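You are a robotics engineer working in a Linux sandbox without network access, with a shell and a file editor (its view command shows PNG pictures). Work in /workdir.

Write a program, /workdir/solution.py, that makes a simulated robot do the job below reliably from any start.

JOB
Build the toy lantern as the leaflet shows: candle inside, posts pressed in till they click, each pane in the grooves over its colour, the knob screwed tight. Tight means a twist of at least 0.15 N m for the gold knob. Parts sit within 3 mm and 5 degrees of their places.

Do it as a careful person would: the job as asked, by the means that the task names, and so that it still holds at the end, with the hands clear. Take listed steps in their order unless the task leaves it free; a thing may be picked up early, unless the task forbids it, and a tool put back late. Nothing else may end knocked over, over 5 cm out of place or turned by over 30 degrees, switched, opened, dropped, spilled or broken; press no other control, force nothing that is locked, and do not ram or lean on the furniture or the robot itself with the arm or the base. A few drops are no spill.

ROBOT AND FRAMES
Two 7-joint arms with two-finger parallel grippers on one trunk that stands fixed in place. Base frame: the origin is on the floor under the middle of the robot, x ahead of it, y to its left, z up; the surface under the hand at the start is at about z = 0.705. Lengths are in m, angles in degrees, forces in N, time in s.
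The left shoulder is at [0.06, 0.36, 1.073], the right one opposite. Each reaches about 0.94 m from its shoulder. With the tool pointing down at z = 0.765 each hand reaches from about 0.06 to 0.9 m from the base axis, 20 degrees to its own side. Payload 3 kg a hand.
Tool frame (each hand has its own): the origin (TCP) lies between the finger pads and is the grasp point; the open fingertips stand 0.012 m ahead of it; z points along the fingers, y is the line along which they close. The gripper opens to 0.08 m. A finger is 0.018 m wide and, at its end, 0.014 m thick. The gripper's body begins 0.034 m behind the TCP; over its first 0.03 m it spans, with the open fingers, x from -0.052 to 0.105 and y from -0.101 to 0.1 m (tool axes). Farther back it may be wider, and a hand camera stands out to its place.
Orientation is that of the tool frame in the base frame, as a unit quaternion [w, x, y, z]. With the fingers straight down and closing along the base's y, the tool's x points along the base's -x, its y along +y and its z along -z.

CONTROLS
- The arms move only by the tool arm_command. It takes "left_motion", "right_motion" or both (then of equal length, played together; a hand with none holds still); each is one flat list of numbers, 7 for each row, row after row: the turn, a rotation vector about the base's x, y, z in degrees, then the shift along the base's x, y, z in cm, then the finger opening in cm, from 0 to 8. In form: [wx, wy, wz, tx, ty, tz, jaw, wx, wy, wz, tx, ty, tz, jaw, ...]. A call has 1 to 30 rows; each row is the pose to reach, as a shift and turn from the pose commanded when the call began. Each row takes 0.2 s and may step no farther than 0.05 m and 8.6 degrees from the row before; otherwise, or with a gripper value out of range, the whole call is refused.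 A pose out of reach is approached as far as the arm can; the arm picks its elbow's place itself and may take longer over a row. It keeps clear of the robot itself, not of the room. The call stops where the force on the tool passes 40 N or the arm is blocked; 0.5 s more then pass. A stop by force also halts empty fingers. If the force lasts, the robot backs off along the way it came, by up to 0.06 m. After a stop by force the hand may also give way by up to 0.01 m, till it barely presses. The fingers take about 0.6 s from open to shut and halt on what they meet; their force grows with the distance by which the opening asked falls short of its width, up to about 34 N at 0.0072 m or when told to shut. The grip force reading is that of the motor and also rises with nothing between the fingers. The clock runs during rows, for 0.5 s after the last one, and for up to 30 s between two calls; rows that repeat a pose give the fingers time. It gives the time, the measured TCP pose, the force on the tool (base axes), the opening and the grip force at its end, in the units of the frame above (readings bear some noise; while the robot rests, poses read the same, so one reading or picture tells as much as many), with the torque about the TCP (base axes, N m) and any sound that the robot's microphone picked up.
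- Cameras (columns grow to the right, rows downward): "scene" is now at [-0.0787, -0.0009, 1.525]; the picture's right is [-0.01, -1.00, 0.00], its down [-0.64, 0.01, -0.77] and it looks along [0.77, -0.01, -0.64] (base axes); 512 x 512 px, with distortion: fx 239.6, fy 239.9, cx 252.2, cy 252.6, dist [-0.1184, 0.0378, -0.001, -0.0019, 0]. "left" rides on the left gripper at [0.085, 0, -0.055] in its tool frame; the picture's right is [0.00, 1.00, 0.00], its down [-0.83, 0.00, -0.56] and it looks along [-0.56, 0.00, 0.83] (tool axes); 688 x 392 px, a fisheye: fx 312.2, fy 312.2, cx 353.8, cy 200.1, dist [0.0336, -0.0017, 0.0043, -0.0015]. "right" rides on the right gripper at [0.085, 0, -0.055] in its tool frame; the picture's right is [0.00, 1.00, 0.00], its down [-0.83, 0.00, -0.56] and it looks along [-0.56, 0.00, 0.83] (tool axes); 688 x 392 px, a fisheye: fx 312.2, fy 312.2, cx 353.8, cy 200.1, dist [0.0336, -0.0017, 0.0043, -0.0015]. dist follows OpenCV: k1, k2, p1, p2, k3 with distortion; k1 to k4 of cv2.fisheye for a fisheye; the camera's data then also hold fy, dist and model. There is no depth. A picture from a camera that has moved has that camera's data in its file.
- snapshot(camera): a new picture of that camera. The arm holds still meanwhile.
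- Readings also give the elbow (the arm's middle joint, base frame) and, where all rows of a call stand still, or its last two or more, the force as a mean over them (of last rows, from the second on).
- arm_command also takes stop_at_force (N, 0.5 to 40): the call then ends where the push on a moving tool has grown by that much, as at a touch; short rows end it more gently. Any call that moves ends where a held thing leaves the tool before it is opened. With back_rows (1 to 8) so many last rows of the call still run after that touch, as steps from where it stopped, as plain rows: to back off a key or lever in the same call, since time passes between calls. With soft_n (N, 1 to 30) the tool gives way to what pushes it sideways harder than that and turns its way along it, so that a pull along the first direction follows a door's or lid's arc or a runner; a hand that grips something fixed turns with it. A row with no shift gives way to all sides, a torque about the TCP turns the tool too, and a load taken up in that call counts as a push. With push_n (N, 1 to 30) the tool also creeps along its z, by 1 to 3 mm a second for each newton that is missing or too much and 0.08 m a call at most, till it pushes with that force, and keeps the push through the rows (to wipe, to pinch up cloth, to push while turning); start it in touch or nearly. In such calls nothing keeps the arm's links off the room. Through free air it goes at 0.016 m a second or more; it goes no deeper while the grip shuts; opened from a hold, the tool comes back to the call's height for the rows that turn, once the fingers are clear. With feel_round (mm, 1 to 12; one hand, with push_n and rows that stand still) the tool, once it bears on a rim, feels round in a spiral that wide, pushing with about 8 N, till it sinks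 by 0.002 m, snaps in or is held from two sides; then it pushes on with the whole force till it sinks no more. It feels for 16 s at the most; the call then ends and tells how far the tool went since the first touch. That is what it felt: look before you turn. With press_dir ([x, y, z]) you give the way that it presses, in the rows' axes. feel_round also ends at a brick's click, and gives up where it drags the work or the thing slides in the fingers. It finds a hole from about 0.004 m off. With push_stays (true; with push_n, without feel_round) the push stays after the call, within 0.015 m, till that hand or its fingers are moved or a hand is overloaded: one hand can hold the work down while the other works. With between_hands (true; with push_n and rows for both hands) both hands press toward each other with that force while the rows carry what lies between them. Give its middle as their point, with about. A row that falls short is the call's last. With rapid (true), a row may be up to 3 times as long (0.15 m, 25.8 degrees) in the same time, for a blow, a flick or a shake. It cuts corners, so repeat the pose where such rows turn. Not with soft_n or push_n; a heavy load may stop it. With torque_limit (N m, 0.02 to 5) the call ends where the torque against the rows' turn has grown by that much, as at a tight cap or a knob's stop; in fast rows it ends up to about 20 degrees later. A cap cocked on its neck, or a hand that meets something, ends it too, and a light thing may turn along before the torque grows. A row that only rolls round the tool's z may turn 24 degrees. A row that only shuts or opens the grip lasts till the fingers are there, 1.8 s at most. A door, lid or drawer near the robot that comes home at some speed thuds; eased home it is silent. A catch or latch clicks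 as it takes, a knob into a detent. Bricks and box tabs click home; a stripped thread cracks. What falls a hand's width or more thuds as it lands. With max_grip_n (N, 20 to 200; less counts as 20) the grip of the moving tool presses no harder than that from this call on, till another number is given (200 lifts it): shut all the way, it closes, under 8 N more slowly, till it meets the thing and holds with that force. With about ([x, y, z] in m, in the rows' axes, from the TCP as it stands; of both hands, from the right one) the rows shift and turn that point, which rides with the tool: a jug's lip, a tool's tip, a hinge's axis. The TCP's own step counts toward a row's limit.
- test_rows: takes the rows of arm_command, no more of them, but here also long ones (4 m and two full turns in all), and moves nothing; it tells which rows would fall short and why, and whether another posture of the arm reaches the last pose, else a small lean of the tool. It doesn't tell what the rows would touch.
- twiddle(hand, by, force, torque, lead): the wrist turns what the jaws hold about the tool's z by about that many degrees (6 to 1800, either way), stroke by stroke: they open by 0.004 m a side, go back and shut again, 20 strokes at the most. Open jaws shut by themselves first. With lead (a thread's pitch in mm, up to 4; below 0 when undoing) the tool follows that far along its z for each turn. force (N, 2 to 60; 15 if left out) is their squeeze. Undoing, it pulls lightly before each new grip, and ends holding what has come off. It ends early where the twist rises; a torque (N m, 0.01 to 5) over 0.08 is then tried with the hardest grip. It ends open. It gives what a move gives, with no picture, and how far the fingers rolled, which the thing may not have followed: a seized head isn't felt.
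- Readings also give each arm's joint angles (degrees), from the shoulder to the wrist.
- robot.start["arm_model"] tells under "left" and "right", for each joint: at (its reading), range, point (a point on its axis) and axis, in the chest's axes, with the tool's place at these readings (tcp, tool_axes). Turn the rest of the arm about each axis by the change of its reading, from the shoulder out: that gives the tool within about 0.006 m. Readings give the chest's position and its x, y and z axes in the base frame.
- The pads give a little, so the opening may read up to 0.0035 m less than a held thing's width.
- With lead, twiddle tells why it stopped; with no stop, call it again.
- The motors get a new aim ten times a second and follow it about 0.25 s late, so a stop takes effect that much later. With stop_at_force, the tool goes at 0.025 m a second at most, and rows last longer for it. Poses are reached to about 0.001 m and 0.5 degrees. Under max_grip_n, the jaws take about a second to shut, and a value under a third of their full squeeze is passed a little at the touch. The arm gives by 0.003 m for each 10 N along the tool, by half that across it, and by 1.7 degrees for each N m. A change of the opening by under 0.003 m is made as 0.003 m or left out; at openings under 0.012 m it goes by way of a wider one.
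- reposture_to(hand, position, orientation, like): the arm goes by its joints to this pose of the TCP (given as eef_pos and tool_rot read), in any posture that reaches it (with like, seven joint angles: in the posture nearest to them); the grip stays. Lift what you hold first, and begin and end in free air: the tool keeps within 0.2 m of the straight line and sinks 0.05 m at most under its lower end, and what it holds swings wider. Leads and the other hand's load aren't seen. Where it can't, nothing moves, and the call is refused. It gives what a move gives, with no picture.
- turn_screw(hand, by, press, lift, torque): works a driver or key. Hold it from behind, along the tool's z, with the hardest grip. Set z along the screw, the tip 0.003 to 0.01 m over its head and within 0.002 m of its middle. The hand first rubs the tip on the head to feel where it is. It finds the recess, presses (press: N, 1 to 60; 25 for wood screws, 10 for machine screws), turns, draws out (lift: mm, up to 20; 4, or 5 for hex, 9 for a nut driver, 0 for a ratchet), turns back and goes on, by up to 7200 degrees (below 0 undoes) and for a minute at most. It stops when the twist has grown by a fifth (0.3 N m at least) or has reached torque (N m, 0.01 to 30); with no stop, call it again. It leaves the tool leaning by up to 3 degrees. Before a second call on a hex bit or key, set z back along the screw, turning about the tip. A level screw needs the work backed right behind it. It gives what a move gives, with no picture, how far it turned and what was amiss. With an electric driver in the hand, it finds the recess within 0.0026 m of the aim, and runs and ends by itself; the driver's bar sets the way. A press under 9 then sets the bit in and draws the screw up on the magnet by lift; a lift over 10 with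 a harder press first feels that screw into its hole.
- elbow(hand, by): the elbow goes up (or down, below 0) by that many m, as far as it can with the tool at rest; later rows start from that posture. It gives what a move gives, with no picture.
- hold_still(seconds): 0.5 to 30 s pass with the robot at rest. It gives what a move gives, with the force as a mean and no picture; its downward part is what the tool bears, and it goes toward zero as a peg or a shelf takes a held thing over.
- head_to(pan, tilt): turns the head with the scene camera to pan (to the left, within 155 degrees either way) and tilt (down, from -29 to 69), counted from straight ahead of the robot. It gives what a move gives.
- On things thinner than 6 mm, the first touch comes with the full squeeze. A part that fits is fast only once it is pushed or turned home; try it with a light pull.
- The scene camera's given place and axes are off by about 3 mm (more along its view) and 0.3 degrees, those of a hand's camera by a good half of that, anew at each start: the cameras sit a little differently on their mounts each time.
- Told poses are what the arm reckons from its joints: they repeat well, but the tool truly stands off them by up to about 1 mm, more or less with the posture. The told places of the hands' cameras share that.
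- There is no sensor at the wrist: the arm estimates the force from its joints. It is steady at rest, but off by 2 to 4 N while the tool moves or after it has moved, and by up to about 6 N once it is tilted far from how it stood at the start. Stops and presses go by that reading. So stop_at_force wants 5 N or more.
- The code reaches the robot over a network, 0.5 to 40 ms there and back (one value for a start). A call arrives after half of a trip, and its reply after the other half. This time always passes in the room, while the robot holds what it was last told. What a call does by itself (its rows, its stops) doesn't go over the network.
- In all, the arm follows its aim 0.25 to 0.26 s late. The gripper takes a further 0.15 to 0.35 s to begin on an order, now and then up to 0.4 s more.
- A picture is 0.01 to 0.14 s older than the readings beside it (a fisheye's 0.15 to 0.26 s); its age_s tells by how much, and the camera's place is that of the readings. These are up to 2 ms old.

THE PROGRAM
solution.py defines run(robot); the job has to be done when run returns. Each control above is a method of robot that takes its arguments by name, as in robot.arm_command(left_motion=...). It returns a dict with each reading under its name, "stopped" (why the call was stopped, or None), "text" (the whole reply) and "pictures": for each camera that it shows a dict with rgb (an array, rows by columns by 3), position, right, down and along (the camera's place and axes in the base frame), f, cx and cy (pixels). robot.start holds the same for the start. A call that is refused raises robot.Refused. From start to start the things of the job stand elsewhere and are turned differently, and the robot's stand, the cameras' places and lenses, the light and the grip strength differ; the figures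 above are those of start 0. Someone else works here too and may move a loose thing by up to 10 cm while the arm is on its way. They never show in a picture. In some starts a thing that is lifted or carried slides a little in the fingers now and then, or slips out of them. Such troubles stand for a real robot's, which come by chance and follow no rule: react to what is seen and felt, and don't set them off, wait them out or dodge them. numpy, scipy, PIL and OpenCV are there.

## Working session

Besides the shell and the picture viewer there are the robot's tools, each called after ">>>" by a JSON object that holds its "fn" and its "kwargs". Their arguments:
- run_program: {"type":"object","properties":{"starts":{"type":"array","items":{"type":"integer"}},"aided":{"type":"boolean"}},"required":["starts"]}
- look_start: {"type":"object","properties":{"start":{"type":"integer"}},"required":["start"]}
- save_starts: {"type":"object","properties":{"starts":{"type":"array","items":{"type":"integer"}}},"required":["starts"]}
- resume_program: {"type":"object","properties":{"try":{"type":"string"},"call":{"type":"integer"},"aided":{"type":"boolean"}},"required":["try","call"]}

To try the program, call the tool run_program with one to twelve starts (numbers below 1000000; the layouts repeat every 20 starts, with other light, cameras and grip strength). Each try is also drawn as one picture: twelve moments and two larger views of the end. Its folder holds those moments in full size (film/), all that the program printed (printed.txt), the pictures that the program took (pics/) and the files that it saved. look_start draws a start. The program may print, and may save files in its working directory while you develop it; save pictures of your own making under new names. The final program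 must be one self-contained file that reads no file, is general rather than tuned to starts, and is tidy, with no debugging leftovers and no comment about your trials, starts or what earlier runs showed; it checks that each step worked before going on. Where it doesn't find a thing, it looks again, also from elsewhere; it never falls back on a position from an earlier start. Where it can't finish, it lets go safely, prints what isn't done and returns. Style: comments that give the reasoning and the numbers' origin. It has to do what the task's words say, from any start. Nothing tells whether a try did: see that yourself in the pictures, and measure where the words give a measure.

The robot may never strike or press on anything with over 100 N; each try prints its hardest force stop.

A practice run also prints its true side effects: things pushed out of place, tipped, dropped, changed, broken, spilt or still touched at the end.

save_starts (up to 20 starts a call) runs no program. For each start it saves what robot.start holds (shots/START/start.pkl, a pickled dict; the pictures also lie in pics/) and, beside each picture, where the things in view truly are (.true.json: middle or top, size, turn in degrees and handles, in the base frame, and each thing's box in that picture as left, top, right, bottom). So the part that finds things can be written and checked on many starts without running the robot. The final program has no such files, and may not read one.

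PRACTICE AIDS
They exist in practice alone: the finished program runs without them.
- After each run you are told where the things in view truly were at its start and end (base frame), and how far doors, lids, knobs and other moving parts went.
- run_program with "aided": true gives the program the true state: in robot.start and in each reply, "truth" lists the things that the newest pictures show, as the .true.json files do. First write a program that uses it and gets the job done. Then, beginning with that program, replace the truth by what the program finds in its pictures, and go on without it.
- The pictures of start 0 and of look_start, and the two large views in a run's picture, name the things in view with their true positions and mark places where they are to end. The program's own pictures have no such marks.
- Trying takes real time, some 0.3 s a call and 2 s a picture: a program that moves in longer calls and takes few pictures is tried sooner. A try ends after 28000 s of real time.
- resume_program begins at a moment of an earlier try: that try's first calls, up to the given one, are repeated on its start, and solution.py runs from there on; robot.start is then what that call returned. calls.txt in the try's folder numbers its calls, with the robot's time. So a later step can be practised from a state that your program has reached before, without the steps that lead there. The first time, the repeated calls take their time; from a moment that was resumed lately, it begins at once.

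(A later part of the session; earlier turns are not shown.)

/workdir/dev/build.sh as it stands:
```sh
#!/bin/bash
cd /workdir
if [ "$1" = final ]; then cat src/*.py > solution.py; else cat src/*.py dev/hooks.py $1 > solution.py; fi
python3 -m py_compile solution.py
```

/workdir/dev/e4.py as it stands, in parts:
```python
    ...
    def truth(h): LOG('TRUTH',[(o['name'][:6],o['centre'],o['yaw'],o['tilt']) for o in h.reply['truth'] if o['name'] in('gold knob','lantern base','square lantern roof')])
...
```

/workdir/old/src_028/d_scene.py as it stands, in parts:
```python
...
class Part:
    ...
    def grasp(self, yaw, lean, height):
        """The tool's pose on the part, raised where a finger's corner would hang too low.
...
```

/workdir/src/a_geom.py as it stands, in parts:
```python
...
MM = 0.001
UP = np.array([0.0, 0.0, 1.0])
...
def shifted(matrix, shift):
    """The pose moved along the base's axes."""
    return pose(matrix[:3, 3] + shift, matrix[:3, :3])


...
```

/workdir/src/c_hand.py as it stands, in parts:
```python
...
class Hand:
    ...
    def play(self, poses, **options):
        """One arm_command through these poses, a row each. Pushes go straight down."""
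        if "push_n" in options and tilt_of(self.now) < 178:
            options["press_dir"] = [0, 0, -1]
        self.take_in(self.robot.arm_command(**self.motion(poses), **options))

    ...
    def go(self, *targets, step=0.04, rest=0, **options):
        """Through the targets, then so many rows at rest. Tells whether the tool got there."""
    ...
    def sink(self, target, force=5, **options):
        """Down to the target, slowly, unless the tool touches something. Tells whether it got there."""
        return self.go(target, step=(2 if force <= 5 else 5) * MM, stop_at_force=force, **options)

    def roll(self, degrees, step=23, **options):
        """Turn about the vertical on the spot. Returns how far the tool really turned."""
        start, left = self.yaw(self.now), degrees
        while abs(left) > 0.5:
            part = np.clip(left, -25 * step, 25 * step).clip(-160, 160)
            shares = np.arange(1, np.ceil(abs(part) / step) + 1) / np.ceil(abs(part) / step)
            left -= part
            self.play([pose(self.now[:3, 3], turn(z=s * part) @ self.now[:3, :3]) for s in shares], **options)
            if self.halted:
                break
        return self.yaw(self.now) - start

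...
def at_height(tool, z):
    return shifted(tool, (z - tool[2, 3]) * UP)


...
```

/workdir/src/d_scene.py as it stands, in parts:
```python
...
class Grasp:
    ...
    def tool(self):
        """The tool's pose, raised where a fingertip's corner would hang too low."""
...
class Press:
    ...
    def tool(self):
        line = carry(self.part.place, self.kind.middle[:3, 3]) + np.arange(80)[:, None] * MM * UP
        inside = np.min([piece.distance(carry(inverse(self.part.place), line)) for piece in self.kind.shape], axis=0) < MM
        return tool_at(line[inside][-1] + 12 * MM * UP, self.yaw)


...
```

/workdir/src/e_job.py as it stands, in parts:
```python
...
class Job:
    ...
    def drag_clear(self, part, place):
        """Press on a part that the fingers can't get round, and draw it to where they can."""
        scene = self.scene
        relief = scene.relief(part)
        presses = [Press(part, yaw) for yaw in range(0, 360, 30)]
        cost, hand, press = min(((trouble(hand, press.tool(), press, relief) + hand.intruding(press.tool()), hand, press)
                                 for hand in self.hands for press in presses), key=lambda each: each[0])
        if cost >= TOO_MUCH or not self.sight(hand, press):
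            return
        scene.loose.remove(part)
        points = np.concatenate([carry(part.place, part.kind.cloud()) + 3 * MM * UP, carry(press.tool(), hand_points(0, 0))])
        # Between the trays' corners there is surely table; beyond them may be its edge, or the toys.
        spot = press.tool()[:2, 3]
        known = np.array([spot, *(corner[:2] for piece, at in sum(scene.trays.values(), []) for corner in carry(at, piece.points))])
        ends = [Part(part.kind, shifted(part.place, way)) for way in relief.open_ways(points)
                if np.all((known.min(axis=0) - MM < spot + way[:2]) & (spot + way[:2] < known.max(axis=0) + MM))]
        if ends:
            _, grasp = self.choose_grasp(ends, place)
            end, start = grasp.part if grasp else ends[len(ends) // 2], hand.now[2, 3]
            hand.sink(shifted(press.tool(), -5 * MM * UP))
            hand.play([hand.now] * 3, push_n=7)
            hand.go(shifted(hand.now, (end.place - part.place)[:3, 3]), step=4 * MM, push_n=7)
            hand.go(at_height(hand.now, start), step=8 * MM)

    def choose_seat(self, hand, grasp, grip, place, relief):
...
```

```bash
cd /workdir && grep -n "drag_clear" runs/036_start437/log.txt; awk '/drag_clear/{f=1} f{print; n++} n>40{exit}' runs/036_start437/log.txt | cut -c1-260; python3 - <<'E'
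import json
for l in open('runs/036_start437/truth.txt'):
    c,t=json.loads(l)
    if 388<=c<=404:
        print(c,[(n,[round(x*1000,1) for x in p] if p else p,y,tl) for n,p,y,tl in t if 'bead' in n or 'tray' in n])
E
```

```text
565:> drag_clear bead 
596:> drag_clear bead 
> drag_clear bead 
> sight left bead
    c387 t587 r [459.2 -420.3 1020.5 0.1 15.4 0.1] F 1.5 1.7 -1.4 Tz 0.05 w 26.0    E 140 J 7 -13 -15 138 -5 70 -4
    c389 t591 l [430.6 113.4 971.0 0.3 -0.2 -65.2] F 1.2 1.6 -0.5 Tz -0.11 w 0.0    E 140 J -2 -11 36 145 9 44 -38
   refine bead [81] [430.1 114.3 710.0 0.0 0.0 0.0] d [-0.2 0.4 -0.0 0.0 0.0 0.0] 0.97
   fit sight [81] [430.1 114.3 710.0 0.0 0.0 0.0] d [-0.0 0.0 0.0 0.0 0.0 0.0] 0.97
    c392 t592 l [430.8 114.7 970.7 -0.0 -0.1 -29.9] F -0.4 0.6 -0.8 Tz -0.1 w 0.0    E 139 J -9 -12 43 145 12 44 -5
    c393 t596 l [430.9 114.8 891.6 -0.0 -0.1 -30.1] F -1.6 0.1 1.0 Tz 0.12 w 0.0    E 139 J -11 2 44 148 -2 30 5
    c394 t600 l [430.5 114.0 812.5 0.1 -0.1 -29.7] F -0.1 2.2 -0.7 Tz -0.09 w 0.0    E 135 J -2 18 31 146 -27 21 23
    c395 t603 l [429.9 114.6 753.1 -0.5 -0.1 -30.3] F -0.7 0.1 3.0 Tz -0.03 w 0.0    E 132 J 6 28 20 143 -40 14 33
   refine bead [81, 82] [430.3 114.5 709.9 0.0 0.0 0.0] d [0.1 0.3 -0.1 0.0 0.0 0.0] 0.92
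   fit sight [82] [430.3 114.5 709.8 0.0 0.0 0.0] d [0.1 -0.0 -0.1 0.0 0.0 0.0] 0.91
< sight True 
    c397 t613 l [430.7 114.3 738.7 0.1 0.4 -30.1] F 0.4 -0.9 -0.3 Tz -0.07 w 0.0 row 11 (left hand): TOUCH   E 131 J 8 30 18 141 -42 14 34
    c398 t614 l [430.9 114.2 738.6 0.2 0.2 -30.1] F 0.6 0.6 6.9 Tz -0.07 w 0.0    E 131 J 8 30 18 141 -42 13 34
    c399 t616 l [434.2 127.9 738.8 -0.1 0.3 -30.1] F -0.7 0.5 0.0 Tz -0.08 w 5.9 row 6 (left hand): the force on the tool passed its limit at 40 N (the readings are from after the stop)   E 131 J 6 30 18 142 -42 13 33
    c400 t617 l [434.7 127.4 752.8 -0.1 0.3 -30.3] F -1.2 0.5 -0.9 Tz -0.1 w 0.0    E 132 J 4 28 20 143 -40 14 31
> survey 
    c402 t621 l [460.2 419.7 1020.3 0.0 14.9 -0.2] F -0.1 -0.2 0.3 Tz -0.03 w 0.0    E 140 J -32 -14 24 138 3 69 -11
    c404 t624 r [460.2 -119.2 1019.9 0.0 14.9 -0.1] F 1.0 2.4 -0.4 Tz 0.14 w 79.7    E 139 J 23 -3 6 128 8 68 25
    c407 t626 r [659.3 -119.6 1019.8 -0.1 15.1 -0.1] F -0.6 0.8 -0.2 Tz 0.05 w 79.7    E 131 J 18 29 2 84 4 82 20
    c410 t628 r [660.3 -419.2 1020.9 -0.1 15.1 -0.1] F -0.1 0.5 -0.9 Tz 0.14 w 79.7    E 134 J 1 21 -7 95 1 79 -6
    c413 t631 r [459.9 -419.2 1019.1 -0.1 15.1 -0.1] F 0.0 1.3 -0.9 Tz 0.08 w 79.7    E 140 J 0 -12 -8 138 -4 69 -5
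    c416 t634 l [460.1 120.1 1020.3 -0.1 14.9 0.1] F -0.6 0.0 0.5 Tz 0.0 w 79.7    E 139 J -17 -4 45 128 11 69 22
    c419 t637 l [660.1 120.4 1019.2 -0.0 15.1 0.1] F 0.5 0.5 -1.7 Tz -0.04 w 79.7    E 130 J -9 34 39 83 -14 83 30
    c422 t640 l [660.3 419.9 1020.5 -0.0 15.1 0.1] F -1.7 0.3 -0.2 Tz 0.05 w 79.7    E 133 J -32 24 32 95 -13 80 3
    c425 t642 l [461.0 419.7 1020.0 -0.0 15.1 0.1] F 0.7 1.6 0.2 Tz 0.03 w 79.7    E 140 J -42 -15 33 138 6 70 -13
> find_lantern 
< find_lantern True [606.3 -76.7 728.8 0.0 0.0 -50.5]
> find_parts 
< find_parts True bead[431.2 117.5 710.0 0.0 0.0 0.0] round roof[623.8 -360.2 709.3 0.0 0.0 0.0] knob[429.6 308.6 710.3 0.0 0.0 0.0] trays 2
> drag_clear bead 
> sight left bead
    c428 t661 l [431.3 117.7 971.0 0.1 0.1 -64.8] F -0.3 1.2 -0.1 Tz -0.04 w 0.0    E 139 J -13 -13 47 145 14 45 -42
   refine bead [91] [431.8 116.0 705.0 0.0 0.0 0.0] d [0.6 -1.5 -5.0 0.0 0.0 0.0] 1.00
   fit sight [91] [431.8 116.0 705.1 0.0 0.0 0.0] d [-0.0 -0.0 0.0 0.0 0.0 0.0] 1.00
    c431 t663 l [433.0 115.3 970.5 -0.1 0.1 -30.1] F -1.7 1.0 -1.5 Tz -0.09 w 0.0    E 139 J -20 -14 53 145 16 46 -9
    c432 t666 l [432.8 115.6 892.1 0.0 0.1 -30.3] F -0.1 -0.6 0.3 Tz 0.0 w 0.0    E 139 J -24 3 57 148 -4 31 6
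    c433 t670 l [431.3 115.7 811.9 0.0 0.1 -29.9] F -0.4 -0.2 0.1 Tz 0.06 w 0.0    E 135 J -12 20 39 146 -35 23 28
    c434 t674 l [432.5 116.1 748.0 0.0 0.1 -29.8] F -1.1 0.0 -1.3 Tz 0.02 w 0.0    E 131 J -1 31 26 141 -50 17 40
   refine bead [91, 92] [431.3 117.8 709.8 0.0 0.0 0.0] d [-0.5 1.8 4.8 0.0 0.0 0.0] 0.88
389 [('green lantern bead', [430.0, 115.0, 718.0], 108.0, 0), ('tray of lantern posts', [543.0, 235.0, 715.0], -93.0, 0), ('tray of lantern panes', [538.0, -329.0, 716.0], -93.0, 0)]
392 [('green lantern bead', [430.0, 115.0, 718.0], 108.0, 0), ('tray of lantern posts', [543.0, 235.0, 715.0], -93.0, 0), ('tray of lantern panes', [538.0, -329.0, 716.0], -93.0, 0)]
393 [('green lantern bead', [430.0, 115.0, 718.0], 108.0, 0), ('tray of lantern posts', [543.0, 235.0, 715.0], -93.0, 0), ('tray of lantern panes', [538.0, -329.0, 716.0], -93.0, 0)]
394 [('green lantern bead', [430.0, 115.0, 718.0], 108.0, 0), ('tray of lantern posts', [543.0, 235.0, 715.0], -93.0, 0)]
395 [('green lantern bead', [430.0, 115.0, 718.0], 108.0, 0), ('tray of lantern posts', [543.0, 235.0, 715.0], -93.0, 0)]
397 [('green lantern bead', [430.0, 115.0, 718.0], 108.0, 0), ('tray of lantern posts', [543.0, 235.0, 715.0], -93.0, 0)]
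398 [('green lantern bead', [430.0, 115.0, 718.0], 108.0, 0), ('tray of lantern posts', [543.0, 235.0, 715.0], -93.0, 0)]
399 [('green lantern bead', [431.0, 118.0, 718.0], 108.0, 0), ('tray of lantern posts', [543.0, 235.0, 715.0], -93.0, 0)]
400 [('green lantern bead', [431.0, 118.0, 718.0], 108.0, 0), ('tray of lantern posts', [543.0, 235.0, 715.0], -93.0, 0)]
402 [('green lantern bead', [431.0, 118.0, 718.0], 108.0, 0), ('tray of lantern panes', [538.0, -329.0, 716.0], -93.0, 0), ('tray of lantern posts', [543.0, 235.0, 715.0], -93.0, 0)]
404 [('green lantern bead', [431.0, 118.0, 718.0], 108.0, 0), ('tray of lantern posts', [543.0, 235.0, 715.0], -93.0, 0), ('tray of lantern panes', [538.0, -329.0, 716.0], -93.0, 0)]
```

```bash
cd /workdir && grep -l "drag_clear" runs/0[3]*/log.txt; for r in $(grep -l "drag_clear" runs/03[05]*/log.txt); do echo == $r; awk '/drag_clear/{f=1;n=0} f{print; n++} n>24{f=0}' $r | grep -E "^    c" | cut -c1-200 | tail -8; done
```

```text
runs/030_start337/log.txt
runs/031_start243/log.txt
runs/031_start246/log.txt
runs/031_start249/log.txt
runs/031_start252/log.txt
runs/031_start257/log.txt
runs/035_start417/log.txt
runs/035_start419/log.txt
runs/036_start434/log.txt
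runs/036_start437/log.txt
== runs/030_start337/log.txt
    c12 t447 r [459.4 -119.7 1020.3 0.0 14.9 -0.4] F 0.7 0.3 0.3 Tz -0.1 w 80.0   
    c14 t450 r [659.5 -120.5 1019.9 0.0 14.9 -0.2] F 1.0 -0.1 0.9 Tz 0.01 w 80.0   
    c16 t452 r [660.0 -420.8 1020.1 -0.0 15.1 0.2] F 1.4 0.6 0.9 Tz 0.0 w 80.0   
    c18 t455 r [459.9 -419.7 1020.0 -0.5 15.3 0.1] F 1.2 0.3 0.9 Tz -0.06 w 80.0   
    c20 t458 l [459.0 121.6 1020.5 0.0 15.1 0.0] F 0.5 -0.5 -1.1 Tz -0.01 w 80.0   
    c22 t461 l [659.9 120.1 1019.4 0.0 15.1 -0.1] F 1.1 0.7 -1.6 Tz 0.16 w 80.0   
    c24 t464 l [659.5 421.1 1020.3 0.0 15.1 0.0] F 2.4 2.7 -1.0 Tz 0.08 w 80.0   
    c26 t466 l [460.2 419.7 1020.3 0.0 15.1 -0.1] F 0.1 2.1 -1.0 Tz 0.2 w 80.0   
== runs/035_start417/log.txt
    c283 t528 r [429.9 115.0 738.3 -0.0 0.1 30.3] F -0.8 1.2 6.5 Tz 0.02 w 0.0    E 119 J -83 -57 134 108 61 44 -14
    c284 t532 r [446.7 174.2 738.1 -0.3 0.2 30.2] F -2.1 -4.5 8.4 Tz -0.21 w 0.0    E 116 J -86 -64 134 94 58 50 -7
    c285 t536 r [460.3 230.6 738.1 -0.3 0.2 30.2] F -0.2 -4.0 7.0 Tz -0.2 w 0.0    E 113 J -91 -70 134 78 55 56 0
    c286 t536 r [460.0 231.0 750.1 -0.2 0.2 30.2] F -1.2 -0.2 -0.6 Tz -0.05 w 0.0    E 113 J -90 -69 133 79 55 56 0
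    c287 t538 r [459.6 231.0 934.8 -0.1 0.2 30.3] F 0.0 1.7 -0.2 Tz -0.06 w 79.6  ['right hand out of reach, approached as far as the arm can: row 5 (row 5: the arm would meet the other arm; short by 
    c288 t542 r [459.9 -420.3 1019.7 0.3 14.9 -0.2] F -0.2 1.3 -0.3 Tz 0.01 w 79.6    E 140 J -1 -13 -7 138 -3 69 -5
    c289 t545 r [460.0 -120.1 1020.6 -0.0 14.8 0.2] F -0.3 0.3 0.5 Tz 0.01 w 79.6    E 139 J 15 -3 13 128 8 68 24
    c291 t547 r [660.4 -120.3 1019.6 -0.0 15.1 0.4] F -2.3 0.5 -0.1 Tz 0.09 w 79.6    E 131 J 13 29 9 83 1 82 21
== runs/035_start419/log.txt
    c305 t545 r [526.4 176.2 760.6 0.4 0.3 30.1] F 0.3 -0.6 0.6 Tz -0.07 w 0.0    E 119 J 34 56 19 84 -21 44 30
    c307 t562 r [528.1 176.4 745.1 0.1 0.0 30.0] F 1.4 0.1 0.9 Tz 0.03 w 0.0 row 11 (right hand): TOUCH   E 118 J 34 57 18 82 -22 44 30
    c308 t564 r [528.2 176.7 745.0 0.1 -0.1 30.0] F 0.3 -1.3 6.8 Tz 0.03 w 0.0    E 118 J 34 58 18 82 -22 44 30
    c309 t567 r [574.3 149.8 744.9 0.3 0.3 30.0] F -3.3 0.6 6.6 Tz -0.04 w 0.0    E 116 J 31 60 18 78 -21 46 25
    c310 t568 r [575.2 148.7 757.7 0.1 0.0 30.0] F 0.9 -0.8 -1.1 Tz -0.14 w 0.0    E 117 J 31 58 18 79 -21 46 25
    c311 t572 r [459.3 -119.4 1020.5 -0.5 14.9 0.1] F -0.3 -1.0 -0.3 Tz -0.18 w 79.6    E 139 J 11 -3 17 128 8 69 24
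    c313 t574 r [660.9 -120.8 1020.2 0.0 15.1 0.0] F 0.5 -0.9 0.0 Tz -0.09 w 79.6    E 131 J 10 29 13 83 -1 82 22
    c315 t577 r [660.6 -419.8 1019.9 0.0 15.1 0.0] F 0.2 -0.3 0.9 Tz 0.01 w 79.6    E 134 J -8 21 4 95 -2 79 -4
```

```bash
cd /workdir && sed -n 596,640p runs/036_start437/log.txt | cut -c1-230; python3 - <<'E'
import json
last=None
for l in open('runs/036_start437/truth.txt'):
    c,t=json.loads(l)
    s=[(n[:14],[round(x*1000) for x in p] if p else p,y) for n,p,y,tl in t if 'bead' in n or 'tray of lantern posts' in n]
    if c>380 and s!=last and len(s)==2: print(c,s); last=s
E
ls runs/036_start437/pics | sed -n 160,170p; grep -E "^\[(81|82|92)," runs/036_start437/views.txt
```

```text
> drag_clear bead 
> sight left bead
    c428 t661 l [431.3 117.7 971.0 0.1 0.1 -64.8] F -0.3 1.2 -0.1 Tz -0.04 w 0.0    E 139 J -13 -13 47 145 14 45 -42
   refine bead [91] [431.8 116.0 705.0 0.0 0.0 0.0] d [0.6 -1.5 -5.0 0.0 0.0 0.0] 1.00
   fit sight [91] [431.8 116.0 705.1 0.0 0.0 0.0] d [-0.0 -0.0 0.0 0.0 0.0 0.0] 1.00
    c431 t663 l [433.0 115.3 970.5 -0.1 0.1 -30.1] F -1.7 1.0 -1.5 Tz -0.09 w 0.0    E 139 J -20 -14 53 145 16 46 -9
    c432 t666 l [432.8 115.6 892.1 0.0 0.1 -30.3] F -0.1 -0.6 0.3 Tz 0.0 w 0.0    E 139 J -24 3 57 148 -4 31 6
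    c433 t670 l [431.3 115.7 811.9 0.0 0.1 -29.9] F -0.4 -0.2 0.1 Tz 0.06 w 0.0    E 135 J -12 20 39 146 -35 23 28
    c434 t674 l [432.5 116.1 748.0 0.0 0.1 -29.8] F -1.1 0.0 -1.3 Tz 0.02 w 0.0    E 131 J -1 31 26 141 -50 17 40
   refine bead [91, 92] [431.3 117.8 709.8 0.0 0.0 0.0] d [-0.5 1.8 4.8 0.0 0.0 0.0] 0.88
   fit sight [92] [431.3 117.8 709.8 0.0 0.0 0.0] d [0.0 0.0 -0.0 0.0 0.0 0.0] 0.85
< sight True 
    c436 t684 l [432.0 116.8 738.3 0.0 0.1 -29.9] F -1.1 0.3 -1.0 Tz -0.03 w 0.0 row 7 (left hand): TOUCH   E 130 J 0 32 24 140 -51 16 41
    c437 t685 l [432.0 116.7 738.3 0.1 -0.0 -29.8] F -2.9 2.2 7.5 Tz -0.02 w 0.0    E 130 J 0 32 24 140 -51 16 41
    c438 t689 l [447.9 177.2 733.9 -0.0 -0.1 -29.9] F -0.2 0.4 1.7 Tz 0.03 w 0.0    E 130 J -5 31 21 142 -53 13 35
    c439 t693 l [463.4 230.9 722.5 -0.0 -0.1 -30.0] F -0.7 -3.7 5.8 Tz -0.06 w 0.0    E 130 J -10 33 17 142 -55 11 29
    c440 t694 l [462.7 232.4 745.4 0.0 0.0 -30.0] F -1.2 -0.1 -0.6 Tz -0.04 w 0.0    E 131 J -14 29 22 144 -50 13 25
> survey 
    c442 t697 l [460.4 420.6 1020.9 0.1 14.9 0.3] F 0.5 0.7 -0.6 Tz -0.07 w 0.0    E 139 J -50 -17 41 138 8 70 -16
    c444 t700 r [419.7 40.8 1020.0 0.0 15.1 -0.1] F -0.2 0.8 -1.5 Tz 0.18 w 79.7    E 138 J 24 8 21 116 8 68 42
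    c447 t703 r [619.6 40.3 1020.0 -0.1 15.1 -0.1] F 0.5 -0.2 -1.6 Tz 0.03 w 79.7    E 127 J 23 38 15 71 0 85 36
    c450 t705 r [619.3 -259.0 1020.6 0.1 15.1 0.1] F -0.1 1.3 0.0 Tz 0.17 w 79.7    E 136 J 3 15 7 104 1 76 10
    c453 t708 r [420.4 -259.2 1019.7 0.1 15.1 0.1] F 0.2 0.2 -0.5 Tz 0.06 w 79.7    E 140 J 5 -18 9 144 6 69 10
    c456 t709 r [459.8 -419.3 1020.7 -0.1 15.2 -0.0] F -0.2 0.7 -0.8 Tz 0.04 w 79.7    E 140 J -5 -12 -3 138 -3 70 -6
    c458 t713 l [419.8 -40.7 1018.9 0.2 15.1 -0.3] F 0.1 0.3 0.0 Tz -0.04 w 79.8    E 136 J -21 20 71 115 -8 68 54
    c461 t715 l [620.8 -39.9 1020.6 0.1 14.8 0.3] F -0.7 1.3 -0.6 Tz 0.0 w 79.8    E 125 J 2 47 50 70 -24 88 48
    c464 t718 l [620.6 260.2 1020.2 -0.2 15.3 -0.0] F -0.3 -0.5 1.7 Tz 0.05 w 79.8    E 134 J -40 25 56 103 -16 78 22
    c467 t720 l [420.6 259.6 1020.3 -0.2 15.3 -0.0] F 0.5 1.2 -1.5 Tz 0.1 w 79.8    E 137 J -42 -30 53 142 25 75 -7
> find_lantern 
< find_lantern True [605.9 -76.8 728.5 0.0 0.0 -50.6]
> find_parts 
< find_parts True bead[440.0 164.3 710.0 0.0 0.0 0.0] round roof[624.2 -361.7 706.2 0.0 0.0 0.0] knob[443.3 331.2 710.2 0.0 0.0 0.0] trays 2
> sight left bead
    c470 t739 l [440.1 164.7 970.5 -0.0 -0.1 -34.9] F 0.9 0.6 -0.2 Tz 0.02 w 44.9    E 138 J -33 -23 61 147 28 48 -28
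   refine bead [101] [441.4 163.4 705.0 0.0 0.0 0.0] d [1.4 -0.9 -5.0 0.0 0.0 0.0] 1.00
   fit sight [101] [441.5 163.4 705.1 0.0 0.0 0.0] d [0.0 0.0 0.0 0.0 0.0 0.0] 1.00
    c473 t741 l [442.2 163.2 970.6 -0.1 -0.1 0.3] F 1.4 0.4 1.2 Tz -0.2 w 44.9    E 137 J -40 -29 68 146 35 51 2
    c474 t744 l [442.1 163.3 891.3 0.0 -0.1 0.0] F 0.1 1.1 0.7 Tz -0.02 w 44.9    E 137 J -59 -17 91 149 32 35 5
    c475 t748 l [441.7 163.9 812.9 -0.1 0.0 0.0] F 0.0 0.1 0.3 Tz -0.01 w 44.9    E 134 J -90 -25 126 147 50 27 -8
    c476 t752 l [441.3 162.9 747.7 0.0 0.0 0.0] F 0.9 0.4 -0.1 Tz -0.01 w 44.9    E 130 J -103 -35 142 141 66 23 -20
   refine bead [101, 102] [440.0 164.5 709.5 0.0 0.0 0.0] d [-1.5 1.0 4.5 0.0 0.0 0.0] 0.92
   fit sight [102] [439.9 164.5 709.5 0.0 0.0 0.0] d [-0.1 0.0 0.0 0.0 0.0 0.0] 0.91
< sight True 
> grip left bead
    c478 t753 l [440.4 164.5 743.1 0.3 0.2 0.0] F 1.8 0.3 0.5 Tz -0.09 w 44.9    E 129 J -103 -36 142 141 66 23 -20
387 [('green lantern ', [430, 115, 718], 108.0), ('tray of lanter', [543, 235, 715], -93.0)]
399 [('green lantern ', [431, 118, 718], 108.0), ('tray of lanter', [543, 235, 715], -93.0)]
436 [('green lantern ', [431, 117, 718], 108.0), ('tray of lanter', [543, 235, 715], -93.0)]
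438 [('green lantern ', [438, 143, 718], 110.0), ('tray of lanter', [544, 235, 715], -93.0)]
439 [('green lantern ', [440, 164, 718], 106.0), ('tray of lanter', [551, 250, 715], -97.0)]
480 [('green lantern ', [440, 165, 718], 106.0), ('tray of lanter', [551, 250, 715], -97.0)]
481 [('green lantern ', [440, 164, 741], 106.0), ('tray of lanter', [551, 250, 715], -97.0)]
497 [('green lantern ', [606, -77, 879], 85.0), ('tray of lanter', [551, 250, 715], -97.0)]
635 [('green lantern ', [608, -73, 879], 78.0), ('tray of lanter', [551, 250, 715], -97.0)]
406_right.png
413_right.json
413_right.png
416_right.json
416_right.png
425_right.json
425_right.png
431_left.json
431_left.png
437_left.json
437_left.png
[81, "left", 0.0, [-0.0005998870344411337, -0.0012930528141713333, 0.0009907382302409085, -0.016486258778633682, 0.08231628613311733, 0.12863399903261613], 390]
[82, "left", 0.0, [-0.0005998870344411337, -0.0012930528141713333, 0.0009907382302409085, -0.016486258778633682, 0.08231628613311733, 0.12863399903261613], 396]
[92, "left", 0.0, [-0.0005998870344411337, -0.0012930528141713333, 0.0009907382302409085, -0.016486258778633682, 0.08231628613311733, 0.12863399903261613], 435]
```

```bash
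cd /workdir && sed -n 395,402p runs/036_start437/calls.txt | cut -c1-700; awk '/drag_clear/{f=1;n=0} f{print; n++} n>22{f=0}' runs/036_start434/log.txt | cut -c1-200
```

```text
395 603.2 s arm_command
396 603.2 s snapshot
397 613.0 s arm_command
398 614.1 s arm_command
399 615.7 s arm_command
400 616.8 s arm_command
401 616.8 s test_rows
402 620.9 s arm_command
> drag_clear bead 
> sight left bead
    c317 t430 r [459.8 -420.3 1020.1 0.3 15.1 0.0] F 0.5 0.2 -0.6 Tz 0.22 w 26.0    E 140 J -31 -14 23 138 3 69 -11
    c319 t433 l [432.8 205.5 970.6 0.3 -0.0 -65.2] F -1.6 0.0 1.8 Tz 0.11 w 0.0    E 140 J 17 -16 5 153 2 44 -44
   refine bead [65] [433.0 206.2 710.0 0.0 0.0 0.0] d [-0.1 -0.4 0.3 0.0 0.0 0.0] 0.81
   fit sight [65] [433.0 206.1 710.0 0.0 0.0 0.0] d [-0.0 -0.0 -0.0 0.0 0.0 0.0] 0.81
    c322 t435 l [433.4 205.9 970.6 -0.1 0.0 -29.7] F -1.5 -0.6 -0.9 Tz 0.15 w 0.0    E 140 J 13 -16 10 153 4 43 -10
    c323 t438 l [433.6 206.1 891.2 -0.1 -0.1 -29.9] F -0.6 -1.5 -0.7 Tz 0.15 w 0.0    E 139 J 12 -4 11 156 2 29 -9
    c324 t442 l [433.3 206.1 812.8 -0.1 -0.1 -30.0] F -1.2 -2.4 1.6 Tz 0.08 w 0.0    E 137 J 12 10 9 155 -6 15 -4
    c325 t446 l [432.9 206.5 752.4 0.2 -0.1 -30.0] F -0.2 0.0 0.5 Tz 0.17 w 0.0    E 133 J 18 22 2 152 -11 6 1
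   refine bead [65, 66] [433.0 206.2 709.8 0.0 0.0 0.0] d [0.1 0.0 -0.2 0.0 0.0 0.0] 0.67
   fit sight [66] [433.2 206.1 709.7 0.0 0.0 0.0] d [0.1 -0.0 -0.1 0.0 0.0 0.0] 0.57
< sight True 
    c327 t457 l [433.5 205.9 738.4 0.2 -0.1 -30.0] F 0.5 -0.5 1.5 Tz 0.12 w 0.0 row 10 (left hand): TOUCH   E 132 J 19 25 1 151 -11 4 1
    c328 t458 l [433.6 205.8 738.4 0.1 -0.0 -30.0] F -0.9 0.1 6.7 Tz 0.11 w 0.0    E 132 J 19 25 1 151 -11 4 1
    c329 t462 l [471.2 243.4 738.5 0.0 0.0 -30.1] F -2.7 -2.2 7.7 Tz 0.17 w 0.0    E 132 J 10 27 3 147 -12 6 -5
    c330 t463 l [470.8 243.7 749.8 0.1 -0.0 -30.1] F 0.2 1.0 -0.3 Tz -0.2 w 0.0    E 133 J 10 25 4 148 -12 8 -5
> survey 
    c332 t466 l [459.7 420.7 1020.4 -0.2 15.1 -0.0] F 0.3 1.5 -0.3 Tz 0.14 w 0.0    E 140 J -9 -12 1 138 -2 69 -7
    c334 t468 r [460.3 -119.4 1020.4 0.2 15.2 0.0] F 0.7 0.1 -1.4 Tz 0.18 w 80.0    E 139 J -14 -4 42 128 10 69 22
    c337 t471 r [660.8 -119.9 1019.6 -0.3 14.9 -0.0] F 0.2 1.3 -1.2 Tz 0.11 w 80.0    E 130 J -7 34 36 83 -13 83 30
    c340 t474 r [660.2 -419.2 1019.9 0.2 14.9 0.1] F 1.1 0.5 -0.1 Tz 0.07 w 80.0    E 133 J -31 24 30 95 -12 80 2
    c343 t476 r [459.9 -419.6 1019.9 0.0 14.9 -0.2] F -0.5 3.0 0.1 Tz 0.11 w 80.0    E 140 J -38 -14 30 138 5 69 -12
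```

```bash
cd /workdir && python3 - <<'E'
import re
p='src/e_job.py'
s=open(p).read()
old='''            end, start = grasp.part if grasp else ends[len(ends) // 2], hand.now[2, 3]
            hand.sink(shifted(press.tool(), -5 * MM * UP))
            hand.play([hand.now] * 3, push_n=7)
            hand.go(shifted(hand.now, (end.place - part.place)[:3, 3]), step=4 * MM, push_n=7)
            hand.go(at_height(hand.now, start), step=8 * MM)
'''
new='''            end, start = grasp.part if grasp else ends[len(ends) // 2], hand.now[2, 3]
            hand.sink(shifted(press.tool(), -5 * MM * UP))
            hand.drag((end.place - part.place)[:3, 3])
            hand.go(at_height(hand.now, start), step=8 * MM)
'''
assert old in s
open(p,'w').write(s.replace(old,new))
p='src/c_hand.py'
s=open(p).read()
old='''    def roll(self, degrees, step=23, **options):'''
new='''    def drag(self, way):
        """Draw along what the tool rests on, in short pulls: fingers that slide off it would take the tray along."""
        self.play([self.now] * 3, push_n=7)
        level, count = self.now[2, 3], int(np.linalg.norm(way) / (12 * MM)) + 1
        for _ in range(count):
            if not self.go(shifted(self.now, way / count), step=3 * MM, push_n=7) or self.now[2, 3] < level - 2 * MM:
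                break

    def roll(self, degrees, step=23, **options):'''
assert old in s
open(p,'w').write(s.replace(old,new))
E
cat dev/resume.py; cut -d' ' -f1,2 runs/036_start437/states.txt | tail -14
```

```text
# usage: resume.py run call  -> builds solution.py that goes on from the state saved at that call (build_in states)
import sys,subprocess
run,call=sys.argv[1:3]
L=[l.split() for l in open(f'/workdir/runs/{run}/states.txt')]
print([(l[0],l[1]) for l in L if l[1]=='build_in'])
l=[l for l in L if l[0]==call][0]
extra=open(sys.argv[3]).read() if len(sys.argv)>3 else ''
open('/workdir/dev/r.py','w').write(f"\nJob.begin = lambda self: _restore(self, {l[2]!r})\n_STATE = {l[2]!r}\n"+extra)
subprocess.run(['/workdir/dev/build.sh','dev/r.py'])
350 enter
360 build_in
371 aim
377 enter
385 build_in
481 aim
487 enter
495 build_in
510 aim
516 enter
523 build_in
538 aim
544 enter
550 screw
```

```bash
cd /workdir && python3 dev/resume.py 036_start437 385
```

```text
[('46', 'build_in'), ('104', 'build_in'), ('129', 'build_in'), ('154', 'build_in'), ('179', 'build_in'), ('204', 'build_in'), ('234', 'build_in'), ('305', 'build_in'), ('333', 'build_in'), ('360', 'build_in'), ('385', 'build_in'), ('495', 'build_in'), ('523', 'build_in')]
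```

>>> {"fn": "resume_program", "kwargs": {"try": "036_start437", "call": 385, "aided": true}}

```text
start 437: the program ran to its end; ended at 980 s after 262 calls; force stops 0; side effects: none; picture: runs/037_start437/film.png
truly, at the start (base frame, m): lantern base middle [0.606, -0.069, 0.72], turned 123.0 degrees; toy candle middle [0.528, 0.167, 0.734], turned 19.0 degrees; red picture pane middle [0.633, -0.254, 0.759], turned -93.0 degrees; yellow picture pane middle [0.573, -0.251, 0.759], turned -93.0 degrees; yellow picture pane middle [0.453, -0.245, 0.759], turned -93.0 degrees; red picture pane middle [0.513, -0.248, 0.759], turned -93.0 degrees; square lantern roof middle [0.479, -0.389, 0.758], turned -93.0 degrees; green lantern bead middle [0.43, 0.115, 0.718], turned 108.0 degrees; round lantern roof middle [0.623, -0.36, 0.724], turned -109.0 degrees; lantern post middle [0.609, 0.321, 0.774], turned -93.0 degrees; lantern post middle [0.605, 0.261, 0.774], turned -93.0 degrees; lantern post middle [0.602, 0.202, 0.774], turned -93.0 degrees; lantern post middle [0.598, 0.142, 0.774], turned -93.0 degrees; gold knob middle [0.43, 0.309, 0.721], turned -167.0 degrees; tray of lantern posts middle [0.543, 0.235, 0.715], turned -93.0 degrees; tray of lantern panes middle [0.538, -0.329, 0.716], turned -93.0 degrees
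truly, at the end (base frame, m): lantern base middle [0.606, -0.078, 0.72], turned 129.0 degrees; yellow picture pane middle [0.581, -0.045, 0.778], turned -141.0 degrees; yellow picture pane middle [0.633, -0.111, 0.778], turned -141.0 degrees; red picture pane middle [0.574, -0.104, 0.778], turned 129.0 degrees; square lantern roof middle [0.606, -0.077, 0.878], turned -52.0 degrees; round lantern roof middle [0.607, -0.077, 0.901], turned -118.0 degrees; lantern post middle [0.547, -0.071, 0.777], turned -51.0 degrees; lantern post middle [0.6, -0.137, 0.777], turned -51.0 degrees; lantern post middle [0.665, -0.084, 0.777], turned -51.0 degrees; lantern post middle [0.613, -0.019, 0.777], turned -141.0 degrees; gold knob middle [0.606, -0.077, 0.926], turned -108.0 degrees; tray of lantern panes middle [0.538, -0.329, 0.716], turned -93.0 degrees; tray of lantern posts middle [0.544, 0.235, 0.715], turned -93.0 degrees; green hexagon block middle [0.758, -0.449, 0.724], turned -39.0 degrees; blue cylinder block middle [0.758, -0.343, 0.724], turned -73.0 degrees; middle birch drawer middle [0.531, -0.428, 0.591], slid to 0.0 (shut 0.0, open 0.304)
truly, parts that move: left birch drawer slides from 0 (shut) to 304 (open) mm: 0 at the start, 0 to 0 on the way, 0 at the end; top grey drawer slides from 0 (shut) to 296 (open) mm: 0 at the start, 0 to 0 on the way, 0 at the end; middle birch drawer slides from 0 (shut) to 304 (open) mm: 0 at the start, 0 to 0 on the way, 0 at the end
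The lantern is built and its knob is tight.
```

```bash
cd /workdir && awk '/drag_clear/{f=1;n=0} f{print; n++} n>27{f=0}' runs/037_start437/log.txt | grep -E "^    c|drag" | cut -c1-190 | head -70; python3 - <<'E'
import json
last=None
for l in open('runs/037_start437/truth.txt'):
    c,t=json.loads(l)
    s=[(n[:14],[round(x*1000) for x in p] if p else p,y) for n,p,y,tl in t if 'bead' in n or 'tray of lantern posts' in n]
    if s!=last and len(s)==2: print(c,s); last=s
E
```

```text
> drag_clear bead 
    c3 t587 r [459.8 -420.0 1020.3 0.2 15.1 -0.1] F 1.0 1.4 -0.6 Tz 0.03 w 26.0    E 140 J 7 -13 -14 138 -5 69 -4
    c5 t590 l [430.6 113.4 970.9 0.1 0.1 -64.9] F 0.5 0.5 -0.6 Tz -0.02 w 0.0    E 140 J -2 -11 36 145 9 44 -38
    c8 t592 l [431.1 114.9 970.6 -0.2 0.2 -29.8] F 0.6 0.4 -1.6 Tz 0.06 w 0.0    E 139 J -9 -12 43 145 12 45 -5
    c9 t596 l [430.5 114.7 891.4 -0.1 0.1 -29.9] F -0.7 -0.7 0.0 Tz 0.01 w 0.0    E 139 J -11 2 44 148 -2 31 5
    c10 t599 l [430.4 113.9 812.5 0.0 0.1 -29.9] F 1.3 0.3 1.7 Tz -0.08 w 0.0    E 135 J -4 18 33 146 -28 21 24
    c11 t603 l [430.0 114.4 752.7 -0.1 -0.4 -30.0] F -0.3 0.3 1.6 Tz -0.1 w 0.0    E 132 J 7 28 20 142 -41 14 34
    c13 t612 l [430.9 114.5 738.7 0.3 -0.1 -30.3] F -0.4 -0.5 -0.2 Tz -0.04 w 0.0 row 10 (left hand): TOUCH   E 131 J 8 30 17 141 -42 13 35
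    c14 t613 l [430.8 114.5 738.7 0.2 -0.1 -30.4] F -2.2 1.2 7.9 Tz -0.08 w 0.0    E 131 J 9 30 17 141 -42 13 35
    c15 t614 l [432.4 123.6 738.6 0.1 -0.0 -30.5] F -1.4 -1.8 5.1 Tz -0.12 w 0.0    E 131 J 8 30 17 142 -43 12 34
    c16 t615 l [435.8 133.7 738.6 0.1 -0.1 -30.5] F -3.3 -4.5 7.8 Tz -0.11 w 0.0    E 131 J 6 30 17 142 -43 12 33
    c17 t616 l [438.7 144.8 738.6 0.1 -0.0 -30.5] F -2.2 -3.0 6.0 Tz -0.1 w 0.0    E 131 J 5 30 16 143 -43 12 31
    c18 t618 l [441.3 155.4 738.6 0.1 -0.0 -30.5] F 0.2 -4.6 3.6 Tz -0.09 w 0.0    E 131 J 4 29 16 143 -43 12 30
    c19 t619 l [444.0 165.2 738.8 -0.0 -0.1 -30.5] F -0.4 -4.7 7.3 Tz -0.04 w 0.0    E 131 J 3 29 16 144 -43 11 29
    c20 t620 l [446.9 175.9 738.5 0.1 -0.0 -30.4] F 0.2 -2.1 7.3 Tz -0.07 w 0.0    E 131 J 2 29 16 144 -43 11 28
    c21 t622 l [449.7 186.7 738.6 0.1 -0.0 -30.5] F -1.1 -3.0 6.4 Tz -0.06 w 0.0    E 131 J 0 29 15 144 -44 11 26
    c22 t623 l [452.8 197.4 738.7 0.1 -0.0 -30.5] F -0.8 -1.4 5.6 Tz -0.09 w 0.0    E 131 J -1 29 15 144 -44 10 25
    c23 t624 l [455.2 207.8 738.7 0.1 -0.0 -30.4] F -0.9 -1.5 6.6 Tz 0.09 w 0.0    E 131 J -2 28 15 145 -44 10 24
    c24 t626 l [457.8 217.4 738.6 0.1 -0.1 -30.5] F -1.2 -3.1 7.6 Tz 0.15 w 0.0    E 131 J -4 28 15 145 -44 10 22
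    c25 t627 l [460.3 228.7 738.4 0.1 0.1 -30.5] F -3.5 -2.6 5.8 Tz -0.05 w 0.0    E 131 J -5 28 15 145 -44 10 20
    c26 t628 l [460.6 230.2 750.4 0.4 0.0 -30.3] F 0.0 -0.7 -1.2 Tz -0.19 w 0.0    E 132 J -7 26 17 146 -42 12 19
> drag_clear knob 
    c109 t751 r [459.5 -419.2 1020.4 0.5 15.1 0.1] F 0.5 1.7 -1.5 Tz 0.18 w 41.1    E 140 J 7 -13 -14 138 -5 70 -4
    c111 t754 l [429.8 309.0 970.3 0.0 -0.2 -64.8] F 0.3 0.9 0.2 Tz 0.02 w 0.0    E 139 J -26 -26 36 157 21 46 -73
    c114 t756 l [431.0 309.0 969.9 0.0 0.1 -30.0] F -0.2 -0.6 -2.2 Tz -0.12 w 0.0    E 138 J -33 -28 44 156 26 48 -42
    c115 t760 l [431.1 307.8 894.8 0.1 0.2 -30.3] F 0.2 -0.3 1.7 Tz 0.01 w 0.0    E 139 J -38 -14 50 160 21 31 -37
    c116 t763 l [429.9 308.6 820.2 -0.4 -0.2 -30.3] F -0.1 0.0 -0.5 Tz -0.03 w 0.0    E 138 J -45 9 47 160 -24 15 -6
    c117 t767 l [431.2 308.4 759.8 0.2 0.2 -29.7] F 0.3 1.0 0.2 Tz -0.11 w 0.0    E 134 J -24 22 21 153 -52 10 17
    c119 t778 l [431.6 308.6 745.7 0.2 0.2 -29.7] F -0.1 -0.5 0.5 Tz -0.06 w 0.0 row 10 (left hand): TOUCH   E 133 J -22 25 18 151 -58 9 22
    c120 t779 l [431.7 308.7 745.6 0.1 0.1 -29.7] F -0.6 0.2 7.1 Tz -0.07 w 0.0    E 133 J -22 25 17 151 -58 9 22
    c121 t780 l [441.9 311.3 745.4 0.2 0.2 -29.8] F -1.4 -0.6 5.4 Tz -0.13 w 0.0    E 132 J -23 26 19 150 -56 10 19
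    c122 t782 l [451.5 313.3 745.5 0.1 0.4 -29.8] F -4.4 -1.2 7.0 Tz -0.1 w 0.0    E 132 J -24 26 20 149 -54 11 17
    c123 t783 l [461.5 316.8 745.5 0.1 0.4 -29.7] F -1.7 -0.1 4.4 Tz -0.06 w 0.0    E 132 J -25 27 21 147 -52 12 16
    c124 t784 l [472.3 319.4 745.2 0.1 0.4 -29.7] F -4.2 -2.1 7.7 Tz -0.16 w 0.0    E 132 J -26 28 22 146 -51 13 14
    c125 t786 l [482.9 322.6 745.4 0.1 0.4 -29.7] F -3.2 -1.1 5.1 Tz -0.07 w 0.0    E 131 J -27 29 23 144 -50 14 12
    c126 t787 l [483.3 323.1 758.9 0.3 0.2 -29.7] F -0.1 0.4 -0.8 Tz -0.1 w 0.0    E 132 J -29 27 25 145 -47 15 10
    c128 t789 l [460.1 419.6 1019.9 -0.1 14.7 -0.1] F -0.2 -0.9 -1.8 Tz -0.21 w 0.0    E 139 J -59 -20 49 138 12 70 -19
    c130 t792 r [459.6 -120.3 1020.1 0.0 15.1 0.0] F -0.3 -0.5 -0.6 Tz 0.11 w 80.0    E 139 J 23 -3 6 128 8 69 24
    c133 t794 r [660.1 -120.0 1020.1 0.0 15.1 0.0] F 0.7 0.3 -0.3 Tz 0.08 w 80.0    E 131 J 18 29 2 83 4 82 20
    c136 t797 r [659.7 -419.1 1020.3 0.0 15.1 0.0] F 0.7 1.4 0.5 Tz 0.02 w 80.0    E 134 J 1 21 -7 95 1 79 -6
    c139 t800 r [459.5 -419.2 1020.0 -0.1 14.9 -0.0] F 0.1 0.5 0.0 Tz 0.13 w 80.0    E 140 J 0 -13 -8 138 -4 69 -5
    c142 t802 l [459.9 119.3 1020.0 -0.1 15.1 -0.1] F -0.5 0.2 -0.9 Tz 0.07 w 80.0    E 138 J -53 -16 78 127 22 72 13
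3 [('green lantern ', [430, 115, 718], 108.0), ('tray of lanter', [543, 235, 715], -93.0)]
15 [('green lantern ', [431, 118, 718], 108.0), ('tray of lanter', [543, 235, 715], -93.0)]
16 [('green lantern ', [433, 123, 718], 109.0), ('tray of lanter', [544, 235, 715], -93.0)]
17 [('green lantern ', [434, 130, 718], 109.0), ('tray of lanter', [544, 235, 715], -93.0)]
18 [('green lantern ', [437, 140, 718], 108.0), ('tray of lanter', [544, 235, 715], -93.0)]
19 [('green lantern ', [440, 150, 718], 108.0), ('tray of lanter', [544, 235, 715], -93.0)]
20 [('green lantern ', [443, 160, 718], 108.0), ('tray of lanter', [544, 235, 715], -93.0)]
21 [('green lantern ', [445, 171, 718], 108.0), ('tray of lanter', [544, 235, 715], -93.0)]
22 [('green lantern ', [449, 181, 718], 108.0), ('tray of lanter', [544, 235, 715], -93.0)]
23 [('green lantern ', [451, 191, 718], 108.0), ('tray of lanter', [544, 235, 715], -93.0)]
24 [('green lantern ', [454, 200, 718], 108.0), ('tray of lanter', [544, 235, 715], -93.0)]
25 [('green lantern ', [456, 210, 718], 108.0), ('tray of lanter', [544, 235, 715], -93.0)]
26 [('green lantern ', [457, 211, 718], 108.0), ('tray of lanter', [544, 235, 715], -93.0)]
65 [('green lantern ', [457, 211, 743], 108.0), ('tray of lanter', [544, 235, 715], -93.0)]
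81 [('green lantern ', [605, -77, 879], 117.0), ('tray of lanter', [544, 235, 715], -93.0)]
260 [('green lantern ', [606, -76, 879], 115.0), ('tray of lanter', [544, 235, 715], -93.0)]
```

```bash
cd /workdir && dev/build.sh final && grep -nE "open\(|truth|LOG|debug" solution.py; wc -l solution.py; awk 'length>130' solution.py | wc -l; python3 -m pyflakes solution.py 2>&1 | head
```

```text
1748 solution.py
2
python3.13: No module named pyflakes
```

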